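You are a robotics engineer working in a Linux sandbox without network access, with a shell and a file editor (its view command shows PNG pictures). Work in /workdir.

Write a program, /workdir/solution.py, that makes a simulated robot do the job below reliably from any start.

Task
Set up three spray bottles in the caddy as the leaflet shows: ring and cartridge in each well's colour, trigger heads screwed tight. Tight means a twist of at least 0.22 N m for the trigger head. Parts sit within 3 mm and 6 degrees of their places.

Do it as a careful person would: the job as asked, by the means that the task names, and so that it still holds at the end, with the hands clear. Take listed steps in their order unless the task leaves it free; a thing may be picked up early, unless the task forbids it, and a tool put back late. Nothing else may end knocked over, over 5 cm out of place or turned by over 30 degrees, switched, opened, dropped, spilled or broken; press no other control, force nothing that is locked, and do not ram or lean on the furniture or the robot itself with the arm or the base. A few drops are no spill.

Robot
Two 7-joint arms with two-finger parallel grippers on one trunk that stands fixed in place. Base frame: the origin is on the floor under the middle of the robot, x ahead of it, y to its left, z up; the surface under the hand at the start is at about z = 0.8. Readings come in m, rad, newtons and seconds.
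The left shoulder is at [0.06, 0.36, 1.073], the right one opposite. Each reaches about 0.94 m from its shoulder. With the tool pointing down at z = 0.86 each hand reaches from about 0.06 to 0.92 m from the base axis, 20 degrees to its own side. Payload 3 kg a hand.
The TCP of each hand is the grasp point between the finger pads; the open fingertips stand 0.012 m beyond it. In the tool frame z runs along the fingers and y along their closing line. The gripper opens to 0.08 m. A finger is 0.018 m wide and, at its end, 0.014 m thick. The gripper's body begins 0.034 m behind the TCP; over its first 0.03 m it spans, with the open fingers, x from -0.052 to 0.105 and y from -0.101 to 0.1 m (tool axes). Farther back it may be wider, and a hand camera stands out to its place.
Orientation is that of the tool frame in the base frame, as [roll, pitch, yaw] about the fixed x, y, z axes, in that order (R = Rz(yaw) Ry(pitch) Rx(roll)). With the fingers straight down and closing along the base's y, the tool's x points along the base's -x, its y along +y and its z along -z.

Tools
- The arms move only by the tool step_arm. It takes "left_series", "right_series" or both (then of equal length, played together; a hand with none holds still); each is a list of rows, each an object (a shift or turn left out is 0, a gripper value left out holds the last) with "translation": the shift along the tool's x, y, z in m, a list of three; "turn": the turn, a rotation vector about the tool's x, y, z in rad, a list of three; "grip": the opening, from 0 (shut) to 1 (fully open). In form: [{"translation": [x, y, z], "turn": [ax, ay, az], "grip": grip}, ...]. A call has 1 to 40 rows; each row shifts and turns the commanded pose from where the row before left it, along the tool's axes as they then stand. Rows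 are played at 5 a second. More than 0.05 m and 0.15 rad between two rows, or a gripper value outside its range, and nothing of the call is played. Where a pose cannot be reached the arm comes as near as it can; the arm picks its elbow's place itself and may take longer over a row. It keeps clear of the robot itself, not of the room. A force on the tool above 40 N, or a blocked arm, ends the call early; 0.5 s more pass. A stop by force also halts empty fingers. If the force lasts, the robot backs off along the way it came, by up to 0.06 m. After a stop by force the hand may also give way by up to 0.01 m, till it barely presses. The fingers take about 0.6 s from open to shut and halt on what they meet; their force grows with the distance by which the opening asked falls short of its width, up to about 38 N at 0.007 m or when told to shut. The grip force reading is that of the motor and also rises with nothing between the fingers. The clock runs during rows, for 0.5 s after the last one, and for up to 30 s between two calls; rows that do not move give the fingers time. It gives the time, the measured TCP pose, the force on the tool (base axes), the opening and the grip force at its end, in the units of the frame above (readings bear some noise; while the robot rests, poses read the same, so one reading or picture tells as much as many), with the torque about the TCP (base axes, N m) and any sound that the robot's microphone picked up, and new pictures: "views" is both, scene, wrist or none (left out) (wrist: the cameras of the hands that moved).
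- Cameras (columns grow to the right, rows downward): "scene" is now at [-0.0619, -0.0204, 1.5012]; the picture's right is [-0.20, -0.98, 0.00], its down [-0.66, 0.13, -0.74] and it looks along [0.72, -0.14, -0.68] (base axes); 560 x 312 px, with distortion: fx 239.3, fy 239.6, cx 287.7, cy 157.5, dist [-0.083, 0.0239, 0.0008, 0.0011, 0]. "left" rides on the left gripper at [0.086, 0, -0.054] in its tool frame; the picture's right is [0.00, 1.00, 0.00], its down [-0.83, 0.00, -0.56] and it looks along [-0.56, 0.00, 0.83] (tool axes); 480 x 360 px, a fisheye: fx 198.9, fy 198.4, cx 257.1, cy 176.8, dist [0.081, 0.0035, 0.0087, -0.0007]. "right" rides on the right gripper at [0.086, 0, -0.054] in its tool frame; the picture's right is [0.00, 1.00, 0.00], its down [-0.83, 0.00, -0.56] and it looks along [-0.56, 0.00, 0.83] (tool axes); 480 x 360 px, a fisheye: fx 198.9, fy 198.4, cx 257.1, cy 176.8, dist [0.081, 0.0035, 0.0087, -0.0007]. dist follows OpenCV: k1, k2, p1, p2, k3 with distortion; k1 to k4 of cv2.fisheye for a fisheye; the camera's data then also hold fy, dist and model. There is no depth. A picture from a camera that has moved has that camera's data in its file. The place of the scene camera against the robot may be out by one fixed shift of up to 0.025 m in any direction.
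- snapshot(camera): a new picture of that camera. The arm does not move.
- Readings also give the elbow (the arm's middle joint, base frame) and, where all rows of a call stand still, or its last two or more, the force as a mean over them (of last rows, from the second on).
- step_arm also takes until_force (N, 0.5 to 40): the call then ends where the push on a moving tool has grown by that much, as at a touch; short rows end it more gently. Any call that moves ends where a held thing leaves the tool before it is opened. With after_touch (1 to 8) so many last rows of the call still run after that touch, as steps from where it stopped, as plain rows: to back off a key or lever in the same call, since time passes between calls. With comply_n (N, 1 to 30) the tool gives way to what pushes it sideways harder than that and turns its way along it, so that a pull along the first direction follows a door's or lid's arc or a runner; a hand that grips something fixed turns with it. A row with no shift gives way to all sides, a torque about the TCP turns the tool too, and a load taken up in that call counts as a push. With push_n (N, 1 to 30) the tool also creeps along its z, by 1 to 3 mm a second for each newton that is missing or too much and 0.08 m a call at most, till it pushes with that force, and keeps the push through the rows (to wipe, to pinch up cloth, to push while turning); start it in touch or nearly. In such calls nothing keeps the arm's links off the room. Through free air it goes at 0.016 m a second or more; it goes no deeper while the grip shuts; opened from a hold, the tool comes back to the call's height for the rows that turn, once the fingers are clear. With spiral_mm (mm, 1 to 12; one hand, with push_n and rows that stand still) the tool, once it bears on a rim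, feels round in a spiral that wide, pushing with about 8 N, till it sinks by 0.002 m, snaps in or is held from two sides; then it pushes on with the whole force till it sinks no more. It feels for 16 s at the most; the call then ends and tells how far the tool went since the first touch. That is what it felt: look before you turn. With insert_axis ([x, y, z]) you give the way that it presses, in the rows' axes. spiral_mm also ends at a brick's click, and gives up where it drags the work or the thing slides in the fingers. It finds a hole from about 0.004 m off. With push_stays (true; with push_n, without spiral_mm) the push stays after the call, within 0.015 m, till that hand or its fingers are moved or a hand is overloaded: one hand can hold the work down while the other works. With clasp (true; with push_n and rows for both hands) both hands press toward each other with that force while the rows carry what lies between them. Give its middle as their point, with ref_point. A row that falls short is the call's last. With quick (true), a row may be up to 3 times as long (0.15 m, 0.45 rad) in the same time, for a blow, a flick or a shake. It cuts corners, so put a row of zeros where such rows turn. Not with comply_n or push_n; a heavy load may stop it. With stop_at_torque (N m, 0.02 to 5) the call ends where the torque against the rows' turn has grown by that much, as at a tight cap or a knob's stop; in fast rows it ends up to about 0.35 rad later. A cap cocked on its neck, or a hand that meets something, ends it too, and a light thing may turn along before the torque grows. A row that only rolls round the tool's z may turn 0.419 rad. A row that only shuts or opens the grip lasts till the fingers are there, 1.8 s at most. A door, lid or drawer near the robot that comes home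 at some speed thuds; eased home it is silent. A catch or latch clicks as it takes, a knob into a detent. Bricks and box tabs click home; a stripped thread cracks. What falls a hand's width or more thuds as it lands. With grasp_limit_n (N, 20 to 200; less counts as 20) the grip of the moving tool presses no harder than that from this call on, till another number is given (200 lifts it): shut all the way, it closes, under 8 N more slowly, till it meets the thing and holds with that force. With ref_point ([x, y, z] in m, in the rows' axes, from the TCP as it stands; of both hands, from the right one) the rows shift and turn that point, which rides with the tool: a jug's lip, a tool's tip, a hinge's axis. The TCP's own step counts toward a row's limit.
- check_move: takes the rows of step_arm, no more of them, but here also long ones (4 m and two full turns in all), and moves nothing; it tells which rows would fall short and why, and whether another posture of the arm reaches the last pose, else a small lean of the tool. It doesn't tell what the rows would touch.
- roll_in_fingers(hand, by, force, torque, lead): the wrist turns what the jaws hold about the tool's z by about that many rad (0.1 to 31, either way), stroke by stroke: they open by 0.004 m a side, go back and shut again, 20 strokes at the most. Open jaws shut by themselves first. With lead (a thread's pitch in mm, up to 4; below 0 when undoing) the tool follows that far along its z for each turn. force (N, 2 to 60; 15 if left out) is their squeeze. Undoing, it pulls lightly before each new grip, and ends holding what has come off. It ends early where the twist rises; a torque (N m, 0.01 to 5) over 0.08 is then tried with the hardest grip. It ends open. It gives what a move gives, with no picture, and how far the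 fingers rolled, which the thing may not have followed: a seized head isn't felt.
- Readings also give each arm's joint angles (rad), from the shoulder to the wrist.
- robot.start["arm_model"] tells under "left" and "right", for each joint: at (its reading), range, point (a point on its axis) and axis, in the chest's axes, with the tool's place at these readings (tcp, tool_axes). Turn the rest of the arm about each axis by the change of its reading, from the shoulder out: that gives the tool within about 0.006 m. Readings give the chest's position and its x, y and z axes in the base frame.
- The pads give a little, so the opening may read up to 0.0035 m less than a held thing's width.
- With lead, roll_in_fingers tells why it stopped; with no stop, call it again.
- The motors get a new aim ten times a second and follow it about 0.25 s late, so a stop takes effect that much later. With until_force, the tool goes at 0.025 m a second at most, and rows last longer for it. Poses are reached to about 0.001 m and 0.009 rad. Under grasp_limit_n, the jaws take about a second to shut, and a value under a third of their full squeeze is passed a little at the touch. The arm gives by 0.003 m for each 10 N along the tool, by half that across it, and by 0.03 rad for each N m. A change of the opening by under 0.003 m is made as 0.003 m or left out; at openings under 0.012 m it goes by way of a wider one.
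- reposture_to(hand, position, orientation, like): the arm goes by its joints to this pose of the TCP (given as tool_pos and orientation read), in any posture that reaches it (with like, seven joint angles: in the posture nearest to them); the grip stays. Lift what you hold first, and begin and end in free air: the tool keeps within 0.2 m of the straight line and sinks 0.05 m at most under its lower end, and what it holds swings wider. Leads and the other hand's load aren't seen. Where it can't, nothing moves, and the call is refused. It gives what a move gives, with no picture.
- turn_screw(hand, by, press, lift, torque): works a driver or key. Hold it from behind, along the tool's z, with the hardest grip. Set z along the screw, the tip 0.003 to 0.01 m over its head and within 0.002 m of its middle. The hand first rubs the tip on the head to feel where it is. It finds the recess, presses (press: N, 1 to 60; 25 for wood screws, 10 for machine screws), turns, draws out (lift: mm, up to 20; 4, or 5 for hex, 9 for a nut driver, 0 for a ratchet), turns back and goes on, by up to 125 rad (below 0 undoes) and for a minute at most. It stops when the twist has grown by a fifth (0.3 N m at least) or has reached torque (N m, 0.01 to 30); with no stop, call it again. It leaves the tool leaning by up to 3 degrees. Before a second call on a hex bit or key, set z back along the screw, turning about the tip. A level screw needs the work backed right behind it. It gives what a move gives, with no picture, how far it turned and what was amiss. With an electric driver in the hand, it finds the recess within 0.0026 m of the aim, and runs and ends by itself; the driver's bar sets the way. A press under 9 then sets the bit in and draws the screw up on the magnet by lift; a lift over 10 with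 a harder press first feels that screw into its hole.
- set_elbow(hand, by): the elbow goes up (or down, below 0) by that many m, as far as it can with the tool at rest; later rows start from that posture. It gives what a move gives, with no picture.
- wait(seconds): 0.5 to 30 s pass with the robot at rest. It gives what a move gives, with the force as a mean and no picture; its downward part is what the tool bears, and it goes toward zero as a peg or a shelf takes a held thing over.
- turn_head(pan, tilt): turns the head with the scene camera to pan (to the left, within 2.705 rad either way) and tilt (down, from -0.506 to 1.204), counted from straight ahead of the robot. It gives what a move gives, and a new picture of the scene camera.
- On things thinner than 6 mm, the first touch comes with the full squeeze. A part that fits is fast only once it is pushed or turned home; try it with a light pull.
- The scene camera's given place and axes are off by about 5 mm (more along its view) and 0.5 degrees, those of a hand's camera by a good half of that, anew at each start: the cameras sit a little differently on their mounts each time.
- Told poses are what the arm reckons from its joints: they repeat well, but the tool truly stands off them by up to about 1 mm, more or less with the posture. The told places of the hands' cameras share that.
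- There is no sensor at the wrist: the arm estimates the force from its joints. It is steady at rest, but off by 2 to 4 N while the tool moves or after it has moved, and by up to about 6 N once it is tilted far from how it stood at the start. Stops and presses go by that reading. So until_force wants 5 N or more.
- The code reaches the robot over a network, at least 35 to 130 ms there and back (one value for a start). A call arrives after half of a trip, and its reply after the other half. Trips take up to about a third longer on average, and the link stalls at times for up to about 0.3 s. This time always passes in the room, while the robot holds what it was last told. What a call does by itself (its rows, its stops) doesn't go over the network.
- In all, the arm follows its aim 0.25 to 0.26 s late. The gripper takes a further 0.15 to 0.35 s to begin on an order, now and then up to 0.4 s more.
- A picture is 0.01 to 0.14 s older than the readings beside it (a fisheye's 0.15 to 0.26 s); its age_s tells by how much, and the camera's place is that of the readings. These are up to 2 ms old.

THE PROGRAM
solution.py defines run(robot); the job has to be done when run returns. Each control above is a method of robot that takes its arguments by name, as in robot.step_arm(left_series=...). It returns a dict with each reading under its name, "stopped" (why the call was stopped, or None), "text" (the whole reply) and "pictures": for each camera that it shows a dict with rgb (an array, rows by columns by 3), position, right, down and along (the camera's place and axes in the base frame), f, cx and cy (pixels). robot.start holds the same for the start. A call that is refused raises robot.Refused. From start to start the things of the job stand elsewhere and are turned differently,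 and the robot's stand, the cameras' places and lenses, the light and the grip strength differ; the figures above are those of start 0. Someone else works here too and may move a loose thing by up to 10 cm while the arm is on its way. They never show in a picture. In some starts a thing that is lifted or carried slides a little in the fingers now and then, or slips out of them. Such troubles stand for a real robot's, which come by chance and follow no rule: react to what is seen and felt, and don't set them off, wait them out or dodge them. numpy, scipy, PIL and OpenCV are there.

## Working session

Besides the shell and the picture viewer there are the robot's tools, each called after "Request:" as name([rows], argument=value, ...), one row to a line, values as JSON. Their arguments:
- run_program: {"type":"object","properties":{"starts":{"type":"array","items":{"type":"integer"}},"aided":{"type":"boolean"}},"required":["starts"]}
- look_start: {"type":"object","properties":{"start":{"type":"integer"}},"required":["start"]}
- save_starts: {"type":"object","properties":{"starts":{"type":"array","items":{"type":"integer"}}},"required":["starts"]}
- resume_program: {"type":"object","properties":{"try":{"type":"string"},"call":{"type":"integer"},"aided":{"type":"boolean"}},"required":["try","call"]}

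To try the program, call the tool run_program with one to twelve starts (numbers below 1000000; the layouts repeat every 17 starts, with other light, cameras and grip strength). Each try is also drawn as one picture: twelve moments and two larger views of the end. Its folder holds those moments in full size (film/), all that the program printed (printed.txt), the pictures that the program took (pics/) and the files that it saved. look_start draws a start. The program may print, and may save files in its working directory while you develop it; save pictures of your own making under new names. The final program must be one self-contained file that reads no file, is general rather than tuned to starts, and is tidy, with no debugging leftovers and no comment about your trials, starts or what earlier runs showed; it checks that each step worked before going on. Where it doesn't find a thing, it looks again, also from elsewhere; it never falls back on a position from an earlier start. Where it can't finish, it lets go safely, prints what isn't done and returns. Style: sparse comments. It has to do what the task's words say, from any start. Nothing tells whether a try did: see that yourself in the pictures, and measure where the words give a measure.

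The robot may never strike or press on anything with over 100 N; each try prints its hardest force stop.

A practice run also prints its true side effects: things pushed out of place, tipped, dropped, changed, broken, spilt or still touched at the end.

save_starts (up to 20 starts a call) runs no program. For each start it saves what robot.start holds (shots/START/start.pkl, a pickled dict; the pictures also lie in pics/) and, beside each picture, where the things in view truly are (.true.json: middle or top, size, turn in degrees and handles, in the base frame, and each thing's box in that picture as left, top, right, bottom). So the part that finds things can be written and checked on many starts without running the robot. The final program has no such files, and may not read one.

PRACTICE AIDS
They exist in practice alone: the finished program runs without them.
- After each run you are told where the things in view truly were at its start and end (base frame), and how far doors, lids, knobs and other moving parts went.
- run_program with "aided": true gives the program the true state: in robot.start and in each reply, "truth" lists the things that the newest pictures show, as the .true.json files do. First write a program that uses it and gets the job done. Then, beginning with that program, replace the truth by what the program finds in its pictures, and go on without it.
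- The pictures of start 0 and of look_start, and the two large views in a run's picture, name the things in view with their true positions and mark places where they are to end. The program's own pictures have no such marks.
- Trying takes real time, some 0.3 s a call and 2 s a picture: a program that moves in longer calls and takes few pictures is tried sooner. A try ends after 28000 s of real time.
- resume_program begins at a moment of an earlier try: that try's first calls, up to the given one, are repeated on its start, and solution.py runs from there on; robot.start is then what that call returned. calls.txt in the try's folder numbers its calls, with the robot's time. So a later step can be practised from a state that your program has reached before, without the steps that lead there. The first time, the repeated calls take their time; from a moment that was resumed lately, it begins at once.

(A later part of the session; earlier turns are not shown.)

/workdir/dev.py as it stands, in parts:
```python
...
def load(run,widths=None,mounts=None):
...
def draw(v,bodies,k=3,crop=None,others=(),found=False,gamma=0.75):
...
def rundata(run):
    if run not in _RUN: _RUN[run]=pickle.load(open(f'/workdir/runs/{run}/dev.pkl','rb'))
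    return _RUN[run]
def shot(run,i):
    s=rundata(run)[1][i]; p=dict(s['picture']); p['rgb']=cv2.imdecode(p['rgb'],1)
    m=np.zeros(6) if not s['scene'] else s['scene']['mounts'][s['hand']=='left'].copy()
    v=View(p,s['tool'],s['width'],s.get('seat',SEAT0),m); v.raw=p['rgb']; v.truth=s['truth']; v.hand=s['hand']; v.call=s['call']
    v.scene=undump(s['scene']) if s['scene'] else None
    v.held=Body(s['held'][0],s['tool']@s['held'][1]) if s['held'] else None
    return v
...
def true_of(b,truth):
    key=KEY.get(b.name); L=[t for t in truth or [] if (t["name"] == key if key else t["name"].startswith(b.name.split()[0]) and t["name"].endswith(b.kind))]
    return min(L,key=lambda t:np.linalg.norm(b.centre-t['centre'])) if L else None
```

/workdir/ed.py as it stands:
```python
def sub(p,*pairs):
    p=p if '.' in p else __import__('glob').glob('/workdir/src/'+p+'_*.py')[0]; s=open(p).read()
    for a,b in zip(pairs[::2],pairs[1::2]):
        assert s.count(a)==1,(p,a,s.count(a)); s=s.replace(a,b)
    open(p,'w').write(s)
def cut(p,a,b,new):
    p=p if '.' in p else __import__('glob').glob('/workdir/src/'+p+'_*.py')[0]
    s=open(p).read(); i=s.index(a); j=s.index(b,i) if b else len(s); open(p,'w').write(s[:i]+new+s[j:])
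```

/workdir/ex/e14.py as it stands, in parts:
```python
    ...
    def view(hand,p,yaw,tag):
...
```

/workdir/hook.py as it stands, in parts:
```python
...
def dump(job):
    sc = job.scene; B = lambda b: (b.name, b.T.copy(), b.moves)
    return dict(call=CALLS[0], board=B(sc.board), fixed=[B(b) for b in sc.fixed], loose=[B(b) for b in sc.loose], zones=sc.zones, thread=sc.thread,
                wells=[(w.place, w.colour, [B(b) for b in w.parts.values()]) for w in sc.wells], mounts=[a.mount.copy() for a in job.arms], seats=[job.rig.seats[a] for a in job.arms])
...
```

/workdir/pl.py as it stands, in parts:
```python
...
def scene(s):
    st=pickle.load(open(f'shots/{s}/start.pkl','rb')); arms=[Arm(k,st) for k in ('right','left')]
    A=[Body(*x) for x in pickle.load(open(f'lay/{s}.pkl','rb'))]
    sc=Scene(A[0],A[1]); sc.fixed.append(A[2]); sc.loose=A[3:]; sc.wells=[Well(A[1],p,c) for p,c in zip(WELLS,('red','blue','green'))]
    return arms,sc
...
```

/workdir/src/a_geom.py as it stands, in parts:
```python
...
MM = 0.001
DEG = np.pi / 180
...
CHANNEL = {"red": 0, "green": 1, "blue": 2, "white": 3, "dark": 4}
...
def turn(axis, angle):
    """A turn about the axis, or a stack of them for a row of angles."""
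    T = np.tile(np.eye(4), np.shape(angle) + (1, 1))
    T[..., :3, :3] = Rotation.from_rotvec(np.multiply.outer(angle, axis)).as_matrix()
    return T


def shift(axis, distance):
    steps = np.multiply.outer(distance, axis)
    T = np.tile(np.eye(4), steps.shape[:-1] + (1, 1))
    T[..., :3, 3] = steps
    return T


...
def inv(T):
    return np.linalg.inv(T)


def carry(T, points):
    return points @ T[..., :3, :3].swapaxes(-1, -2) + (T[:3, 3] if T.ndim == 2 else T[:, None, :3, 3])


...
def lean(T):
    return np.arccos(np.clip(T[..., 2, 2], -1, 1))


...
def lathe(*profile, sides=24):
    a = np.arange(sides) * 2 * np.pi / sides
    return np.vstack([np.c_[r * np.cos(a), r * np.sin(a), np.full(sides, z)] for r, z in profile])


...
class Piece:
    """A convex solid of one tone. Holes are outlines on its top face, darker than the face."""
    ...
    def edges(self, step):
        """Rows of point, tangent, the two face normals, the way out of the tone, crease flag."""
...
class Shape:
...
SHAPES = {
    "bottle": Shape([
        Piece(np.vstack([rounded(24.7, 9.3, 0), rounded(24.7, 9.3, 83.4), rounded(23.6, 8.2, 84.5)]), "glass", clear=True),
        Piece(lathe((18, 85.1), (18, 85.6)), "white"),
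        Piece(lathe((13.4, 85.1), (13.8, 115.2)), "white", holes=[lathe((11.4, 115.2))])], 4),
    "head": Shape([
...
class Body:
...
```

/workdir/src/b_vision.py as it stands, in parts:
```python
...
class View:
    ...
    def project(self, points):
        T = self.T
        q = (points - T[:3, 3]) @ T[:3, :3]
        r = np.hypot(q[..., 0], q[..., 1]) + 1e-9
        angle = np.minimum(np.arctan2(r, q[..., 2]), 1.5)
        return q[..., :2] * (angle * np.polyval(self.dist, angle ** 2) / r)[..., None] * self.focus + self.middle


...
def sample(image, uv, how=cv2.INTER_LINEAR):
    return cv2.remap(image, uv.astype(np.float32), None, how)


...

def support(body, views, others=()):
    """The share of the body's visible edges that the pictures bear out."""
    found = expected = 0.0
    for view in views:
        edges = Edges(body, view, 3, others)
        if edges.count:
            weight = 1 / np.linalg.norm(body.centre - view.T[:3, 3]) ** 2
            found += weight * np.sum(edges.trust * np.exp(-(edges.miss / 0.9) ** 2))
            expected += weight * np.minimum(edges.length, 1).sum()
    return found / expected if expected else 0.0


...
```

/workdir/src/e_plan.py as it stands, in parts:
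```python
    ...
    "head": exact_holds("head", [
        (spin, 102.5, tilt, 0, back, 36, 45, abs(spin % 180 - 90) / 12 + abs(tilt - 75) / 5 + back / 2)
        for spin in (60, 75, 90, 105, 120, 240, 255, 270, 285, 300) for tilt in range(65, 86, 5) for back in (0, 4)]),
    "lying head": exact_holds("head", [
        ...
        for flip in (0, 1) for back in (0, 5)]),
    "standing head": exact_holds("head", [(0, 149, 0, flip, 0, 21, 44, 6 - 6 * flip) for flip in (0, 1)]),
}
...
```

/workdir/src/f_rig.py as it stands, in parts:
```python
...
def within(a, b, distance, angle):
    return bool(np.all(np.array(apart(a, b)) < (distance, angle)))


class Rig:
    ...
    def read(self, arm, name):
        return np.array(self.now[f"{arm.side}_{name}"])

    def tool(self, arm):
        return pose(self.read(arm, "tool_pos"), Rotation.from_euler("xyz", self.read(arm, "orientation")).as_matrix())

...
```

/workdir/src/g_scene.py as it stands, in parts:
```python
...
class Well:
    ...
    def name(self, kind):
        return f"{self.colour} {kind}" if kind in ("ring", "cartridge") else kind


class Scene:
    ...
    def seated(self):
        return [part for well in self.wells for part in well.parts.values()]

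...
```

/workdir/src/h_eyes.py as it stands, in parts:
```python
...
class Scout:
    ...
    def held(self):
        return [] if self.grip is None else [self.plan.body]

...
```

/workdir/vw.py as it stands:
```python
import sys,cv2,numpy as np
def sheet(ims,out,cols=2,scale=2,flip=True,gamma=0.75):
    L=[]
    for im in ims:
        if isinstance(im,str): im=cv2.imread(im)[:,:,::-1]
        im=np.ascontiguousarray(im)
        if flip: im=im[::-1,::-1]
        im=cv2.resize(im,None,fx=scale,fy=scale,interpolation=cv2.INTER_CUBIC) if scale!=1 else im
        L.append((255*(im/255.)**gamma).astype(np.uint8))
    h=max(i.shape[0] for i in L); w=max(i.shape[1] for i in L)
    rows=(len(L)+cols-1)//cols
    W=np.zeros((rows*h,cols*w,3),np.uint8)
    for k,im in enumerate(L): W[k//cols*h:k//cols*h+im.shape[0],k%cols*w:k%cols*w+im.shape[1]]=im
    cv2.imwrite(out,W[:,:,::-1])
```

View /workdir/v/a.png

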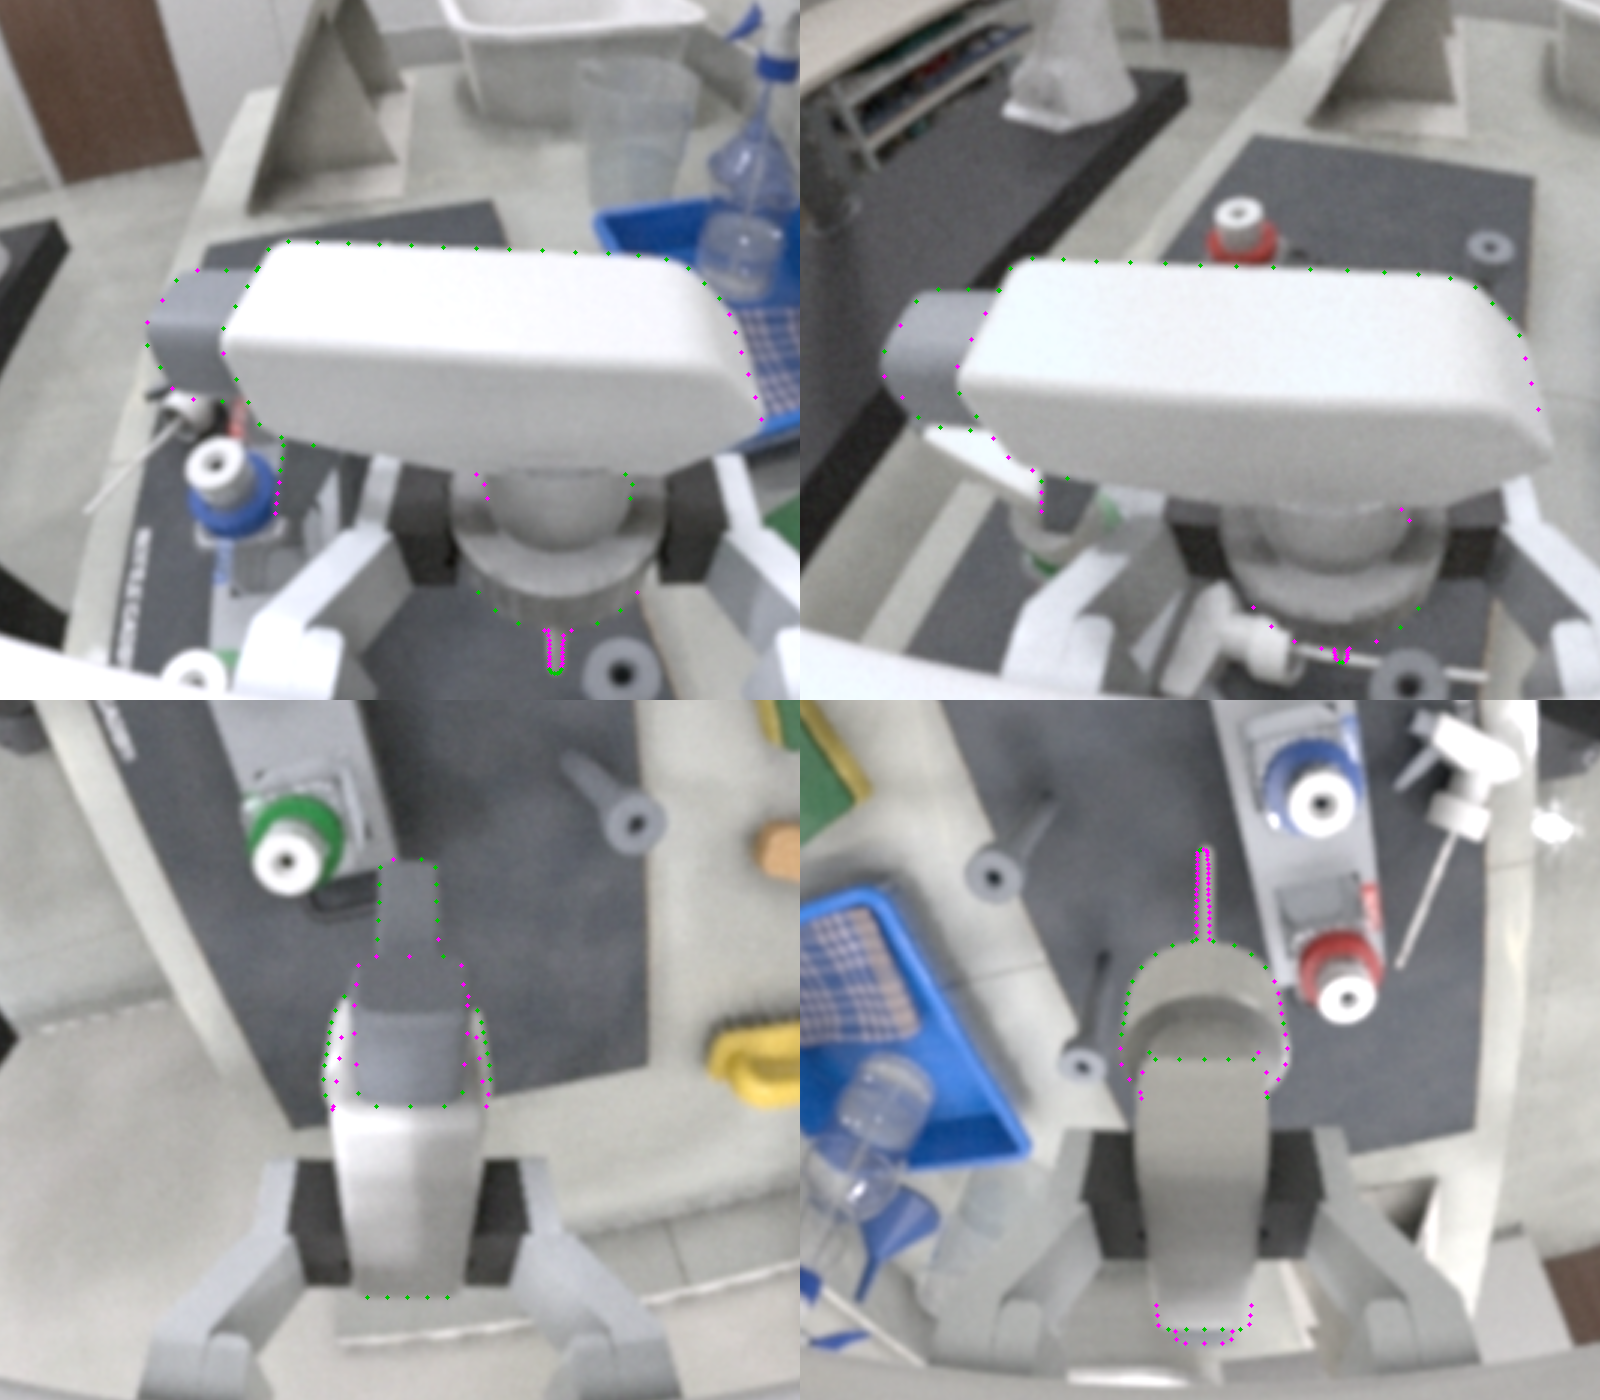

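```bash
cd /workdir && python - <<'EOF'
from ed import *
sub('b','def support(body, views, others=()):','def support(body, views, others=(), within=0.9):',
 '''"""The share of the body's visible edges that the pictures bear out."""''','''"""The share of the body's visible edges that the pictures bear out, within so many pixels."""''',
 '(edges.miss / 0.9)','(edges.miss / within)')
sub('e','(0, 149, 0, flip, 0, 21, 44, 6 - 6 * flip)','(0, 149, 0, flip, 0, 21, 44, 10 * flip)',
 '''abs(tilt - 75) / 5 + back / 2)
        for spin in (60, 75, 90, 105, 120, 240, 255, 270, 285, 300) for tilt in range(65, 86, 5) for back in (0, 4)]),''',
 '''cost + back / 2)
        for spin in (60, 75, 90, 105, 120, 240, 255, 270, 285, 300) for back in (0, 4)
        for tilt, cost in ((87, 1), (85, 0), (82.5, 2), (80, 6), (74, 12))]),''')
EOF
cat > t24.py <<'EOF'
from dev import *
np.set_printoptions(precision=1)
def hyps(view,grip,downs):
    out=[]
    for down,slide,swing in itertools.product(downs,range(0,21,5),range(-21,22,7)):
        frame=view.tool@turn(Y,down)
        g=Body('head',frame@shift(Z,slide*MM)@turn(Y,swing*DEG-down)@grip)
        fit([g],[view],IN_HAND*(2.5,1,1,1,10,1),(6,4,2.5,1.5),frame=frame)
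        if any(within(g.T,o.T,.7*MM,.4*DEG) for o in out): continue
        g.s=[support(g,[view],within=w) for w in (.9,1.5,2.2)]
        t=Body('tube',g.T); fit([t],[view],SWUNG,FINE,frame=view.tool); g.t=support(t,[view],within=1.2); g.tube=t
        out.append(g)
    return out
R=[]
L=[('023_start10',i) for i in (49,58,61,67,70)]+[('023_start13',i) for i in (42,43,56)]+[('023_start16',51),('023_start16',54),('023_start5',46),('023_start8',42),('023_start8',45),('023_start8',51),('023_start8',54),('023_start8',60)]
for run,i in L:
    v=shot(run,i); grip=inv(v.tool)@v.held.T
    downs=[np.arctan2(-v.tool[2,0],-v.tool[2,2])]+([0] if lean(v.tool)<150*DEG else [])
    H=hyps(v,grip,downs)+hyps(v,shift(-Z,10*MM)@grip,downs[-1:])
    R.append((run,i,[(inv(v.tool)@g.T@inv(grip),grip,g.s,g.t,inv(v.tool)@g.tube.T@inv(grip)) for g in H]))
pickle.dump(R,open('t24.pkl','wb'))
EOF
time python t24.py && cat > t25.py <<'EOF'
from dev import *
np.set_printoptions(precision=1)
for run,i,H in pickle.load(open('t24.pkl','rb')):
    rows=[]
    for D,grip,s,t,Dt in H:
        tip=np.linalg.norm(((D@grip)[:3,3]-grip[:3,3])-grip[:3,2]*(((D@grip)[:3,3]-grip[:3,3])@grip[:3,2]))/MM
        rows.append((tip,np.linalg.norm(D[:3,3])/MM,*s,t))
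    rows=np.array(rows); good=(rows[:,0]<4)&(rows[:,1]<4); bad=rows[:,0]>6
    g=rows[good][rows[good][:,3].argmax()] if good.any() else np.zeros(6); b=rows[bad][rows[bad][:,3].argmax()]
    print(run[9:],i,'good tip %.1f sl %.1f s %.2f %.2f %.2f t %.2f'%tuple(g),'| bad tip %.1f sl %.1f s %.2f %.2f %.2f t %.2f'%tuple(b))
EOF
python t25.py
```

```text
10 49 good tip 1.1 sl 1.2 s 0.66 0.77 0.83 t 0.87 | bad tip 12.6 sl 3.0 s 0.53 0.67 0.75 t 0.08
10 58 good tip 1.4 sl 1.1 s 0.53 0.68 0.78 t 0.68 | bad tip 11.1 sl 2.6 s 0.55 0.70 0.81 t 0.63
10 61 good tip 2.7 sl 1.0 s 0.36 0.50 0.62 t 0.42 | bad tip 12.9 sl 2.7 s 0.36 0.51 0.63 t 0.52
10 67 good tip 1.6 sl 0.5 s 0.57 0.69 0.78 t 0.81 | bad tip 10.9 sl 3.4 s 0.60 0.71 0.79 t 0.61
10 70 good tip 0.6 sl 1.3 s 0.48 0.62 0.73 t 0.96 | bad tip 10.6 sl 3.3 s 0.39 0.55 0.67 t 0.71
13 42 good tip 1.8 sl 1.0 s 0.52 0.65 0.75 t 0.63 | bad tip 11.8 sl 2.9 s 0.55 0.70 0.80 t 0.55
13 43 good tip 0.8 sl 0.3 s 0.46 0.58 0.68 t 0.57 | bad tip 13.2 sl 4.5 s 0.51 0.62 0.70 t 0.68
13 56 good tip 2.2 sl 1.3 s 0.54 0.67 0.75 t 0.62 | bad tip 11.4 sl 3.1 s 0.60 0.72 0.81 t 0.71
16 51 good tip 0.2 sl 0.3 s 0.64 0.76 0.83 t 0.90 | bad tip 15.4 sl 3.9 s 0.62 0.76 0.85 t 0.59
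16 54 good tip 0.6 sl 2.6 s 0.20 0.27 0.32 t 0.21 | bad tip 15.7 sl 10.9 s 0.25 0.34 0.40 t 0.41
5 46 good tip 0.1 sl 0.9 s 0.74 0.83 0.87 t 0.87 | bad tip 13.5 sl 2.7 s 0.49 0.67 0.79 t 0.62
8 42 good tip 0.2 sl 0.4 s 0.57 0.72 0.80 t 0.88 | bad tip 15.1 sl 4.2 s 0.55 0.71 0.81 t 0.58
8 45 good tip 0.8 sl 2.2 s 0.64 0.76 0.82 t 0.93 | bad tip 9.4 sl 3.0 s 0.51 0.61 0.67 t 0.59
8 51 good tip 0.1 sl 0.4 s 0.60 0.72 0.80 t 0.87 | bad tip 15.3 sl 4.4 s 0.59 0.72 0.80 t 0.65
8 54 good tip 0.8 sl 1.3 s 0.54 0.69 0.78 t 0.89 | bad tip 6.3 sl 2.4 s 0.48 0.61 0.71 t 0.86
8 60 good tip 0.4 sl 0.2 s 0.55 0.68 0.77 t 0.88 | bad tip 15.6 sl 4.4 s 0.54 0.67 0.76 t 0.59
real	1m59.275s
user	1m59.257s
sys	0m0.192s
```

```bash
cd /workdir && python - <<'EOF'
s=open('t24.py').read()
s=s.replace("def hyps","""P=SHAPES['head'].pieces
SHAPES['held head']=Shape([Piece(lathe((17.8, 93.3), (17.8, 111.5),sides=48), "grey",creases=True)]+P[2:],4)
def hyps""").replace("Body('head'","Body('held head'").replace("range(-21,22,7)","range(-14,15,7)").replace("range(0,21,5)","range(0,16,5)")
open('t24.py','w').write(s)
EOF
time python t24.py; python t25.py
```

```text
10 49 good tip 0.7 sl 1.0 s 0.60 0.74 0.81 t 0.87 | bad tip 20.4 sl 6.8 s 0.42 0.57 0.69 t 0.17
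10 58 good tip 0.6 sl 0.6 s 0.53 0.67 0.76 t 0.67 | bad tip 11.3 sl 2.7 s 0.45 0.59 0.70 t 0.62
10 61 good tip 2.1 sl 1.1 s 0.40 0.56 0.69 t 0.42 | bad tip 7.9 sl 4.7 s 0.46 0.60 0.70 t 0.29
10 67 good tip 0.7 sl 0.3 s 0.62 0.73 0.80 t 0.81 | bad tip 11.3 sl 3.5 s 0.52 0.64 0.72 t 0.61
10 70 good tip 0.7 sl 1.1 s 0.48 0.62 0.73 t 0.97 | bad tip 7.5 sl 3.2 s 0.59 0.71 0.77 t 0.59
13 42 good tip 0.6 sl 0.4 s 0.59 0.70 0.77 t 0.68 | bad tip 12.5 sl 3.3 s 0.46 0.60 0.70 t 0.60
13 43 good tip 1.1 sl 0.7 s 0.49 0.63 0.72 t 0.64 | bad tip 13.9 sl 4.6 s 0.39 0.53 0.63 t 0.69
13 56 good tip 0.8 sl 1.2 s 0.61 0.73 0.79 t 0.58 | bad tip 11.7 sl 3.2 s 0.48 0.59 0.68 t 0.71
16 51 good tip 0.9 sl 0.3 s 0.68 0.79 0.85 t 0.90 | bad tip 14.7 sl 3.8 s 0.49 0.63 0.73 t 0.58
16 54 good tip 3.5 sl 1.9 s 0.23 0.32 0.39 t 0.19 | bad tip 32.6 sl 16.0 s 0.25 0.35 0.43 t 0.11
5 46 good tip 0.4 sl 1.0 s 0.68 0.78 0.84 t 0.87 | bad tip 14.0 sl 3.2 s 0.41 0.58 0.71 t 0.65
8 42 good tip 2.3 sl 0.4 s 0.61 0.73 0.80 t 0.87 | bad tip 15.3 sl 4.3 s 0.46 0.60 0.70 t 0.59
8 45 good tip 0.7 sl 1.4 s 0.49 0.63 0.73 t 0.93 | bad tip 8.4 sl 2.8 s 0.61 0.71 0.77 t 0.59
8 51 good tip 1.5 sl 0.4 s 0.61 0.72 0.78 t 0.87 | bad tip 15.0 sl 4.4 s 0.48 0.61 0.70 t 0.64
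8 54 good tip 0.9 sl 1.2 s 0.46 0.61 0.72 t 0.89 | bad tip 9.4 sl 3.3 s 0.60 0.70 0.75 t 0.45
8 60 good tip 0.3 sl 0.2 s 0.62 0.73 0.79 t 0.88 | bad tip 14.8 sl 4.6 s 0.46 0.59 0.69 t 0.56
real	1m4.297s
user	1m4.230s
sys	0m0.260s
```

```bash
cd /workdir && cat > t26.py <<'EOF'
from dev import *
np.set_printoptions(precision=2)
def tones(body,view, tone, *profile):
    uv = view.project(carry(body.T, MM * lathe(*profile)))[:, None]
    return sample(view.tones[..., :4], uv)[:, 0, CHANNEL[tone]] * sample(view.valid, uv)[:, 0]
ims=[]
for run in sorted(glob.glob('runs/023_*')):
    run=os.path.basename(run); S=rundata(run)[1]; out=[]
    for i,s in enumerate(S):
        if i<11 or s['held'] or not S[i-1]['held'] or S[i-1]['held'][0].split()[-1] not in('ring','cartridge'): continue
        v=shot(run,i); b=[b for b in v.scene.seated() if b.name==S[i-1]['held'][0]]
        if not b: continue
        b=b[0]; t=true_of(b,v.truth)
        if b.kind=='ring': x=tones(b,v,b.name.split()[0],(19.5,10)); out.append('%d %s %.2f/%.2f'%(i,b.name[0]+'R',np.median(x),np.percentile(x,70)))
        else: out.append('%d %s %.2f'%(i,b.name[0]+'C',tones(b,v,"white",(0,47),(1.5,47),(3,47)).min()/np.percentile(tones(b,v,"white",(9.5,48.8)),20)))
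        if (run,i) in(('023_start16',22),('023_start10',43)): ims.append(draw(v,[b],6,(b.centre,45)))
    print(run,out)
cv2.imwrite('v/a.png',cv2.hconcat(ims)[...,::-1])
EOF
python t26.py; sed -n '148,150p' runs/023_start5/calls.txt;  grep -n "missed" -A5 runs/023_start5/log.txt | cut -c1-150; python - <<'EOF'
import sys; sys.path.insert(0,'/workdir')
from dev import *
for i in range(27,33):
    v=shot('023_start5',i); print(i,round(v.opening,4),[(t['centre'],t['tilt']) for t in v.truth if t['name']=='red code ring'])
EOF
```

```text
023_start10 ['23 gR 0.34/0.67', '26 rR 0.83/0.99', '29 bR 0.57/0.78', '32 rC 0.03', '35 bC 0.02', '43 gC 1.09']
023_start13 ['25 bR 0.45/0.63', '28 gR 0.28/0.59', '31 rR 0.87/1.00', '34 gC 0.06', '37 bC 0.10', '40 rC 0.02']
023_start16 ['22 gR 0.23/0.69', '29 bR 0.53/0.77', '32 rR 1.00/1.00', '35 gC 0.02', '43 rC 0.02', '46 bC 0.01']
023_start5 ['22 gR 0.30/0.59', '25 bR 0.92/0.93', '35 rR 1.00/1.00', '38 bC 0.01', '41 rC 0.02', '44 gC 0.00']
023_start6 ['22 rR 0.82/0.94', '25 gR 0.34/0.63']
023_start8 ['22 gR 0.28/0.54', '25 bR 0.44/0.76', '28 rR 0.88/1.00', '31 gC 0.05', '34 rC 0.03', '37 bC 0.03']
148 291.4 s step_arm
149 292.6 s step_arm
150 296.9 s step_arm
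36:[149 293s c92] TROUBLE the fingers missed the red ring
37-[164 317s c98] FOUND hH[-109  106]t102:0.82 bC[ -10 -336]t0:0.81 hH[76 28]t102:0.85 gC[-120  -12]t0:0.79 hH[-135 -153]t102:0.77 rC[  12 -388]t0:0.7
38-[164 317s c98] PLAN red ring [  72 -125    7] -> well [-35 100  90] right cost 9 rough False w44 o58 z16 tilt 15/15
39-[168 327s c98]   track red ring #32 s0.75 d[0.1 0.5] 0.0 err[ 0.  -0.7  0.3] tilt 0/0 yaw -5.0
40-[171 332s c99]   track red ring #33 s0.78 d[-0.2  0.3] -0.0 err[-0.2 -0.3  0.3] tilt 0/0 yaw -5.0
41-[177 347s c99]   track caddy #34 s0.84 d[0.5 0.3] 0.0 err[ 0.5 -0.6 -1.5] tilt 0/0 yaw -90.0
27 0.02 [([0.773, -0.289, 0.818], 0)]
28 0.02 [([0.742, -0.355, 0.818], 0)]
29 0.02 [([0.742, -0.355, 0.818], 0)]
30 0.02 [([0.742, -0.355, 0.818], 0)]
31 0.02 [([0.742, -0.355, 0.818], 0)]
32 0.058 [([0.742, -0.355, 0.818], 0)]
```

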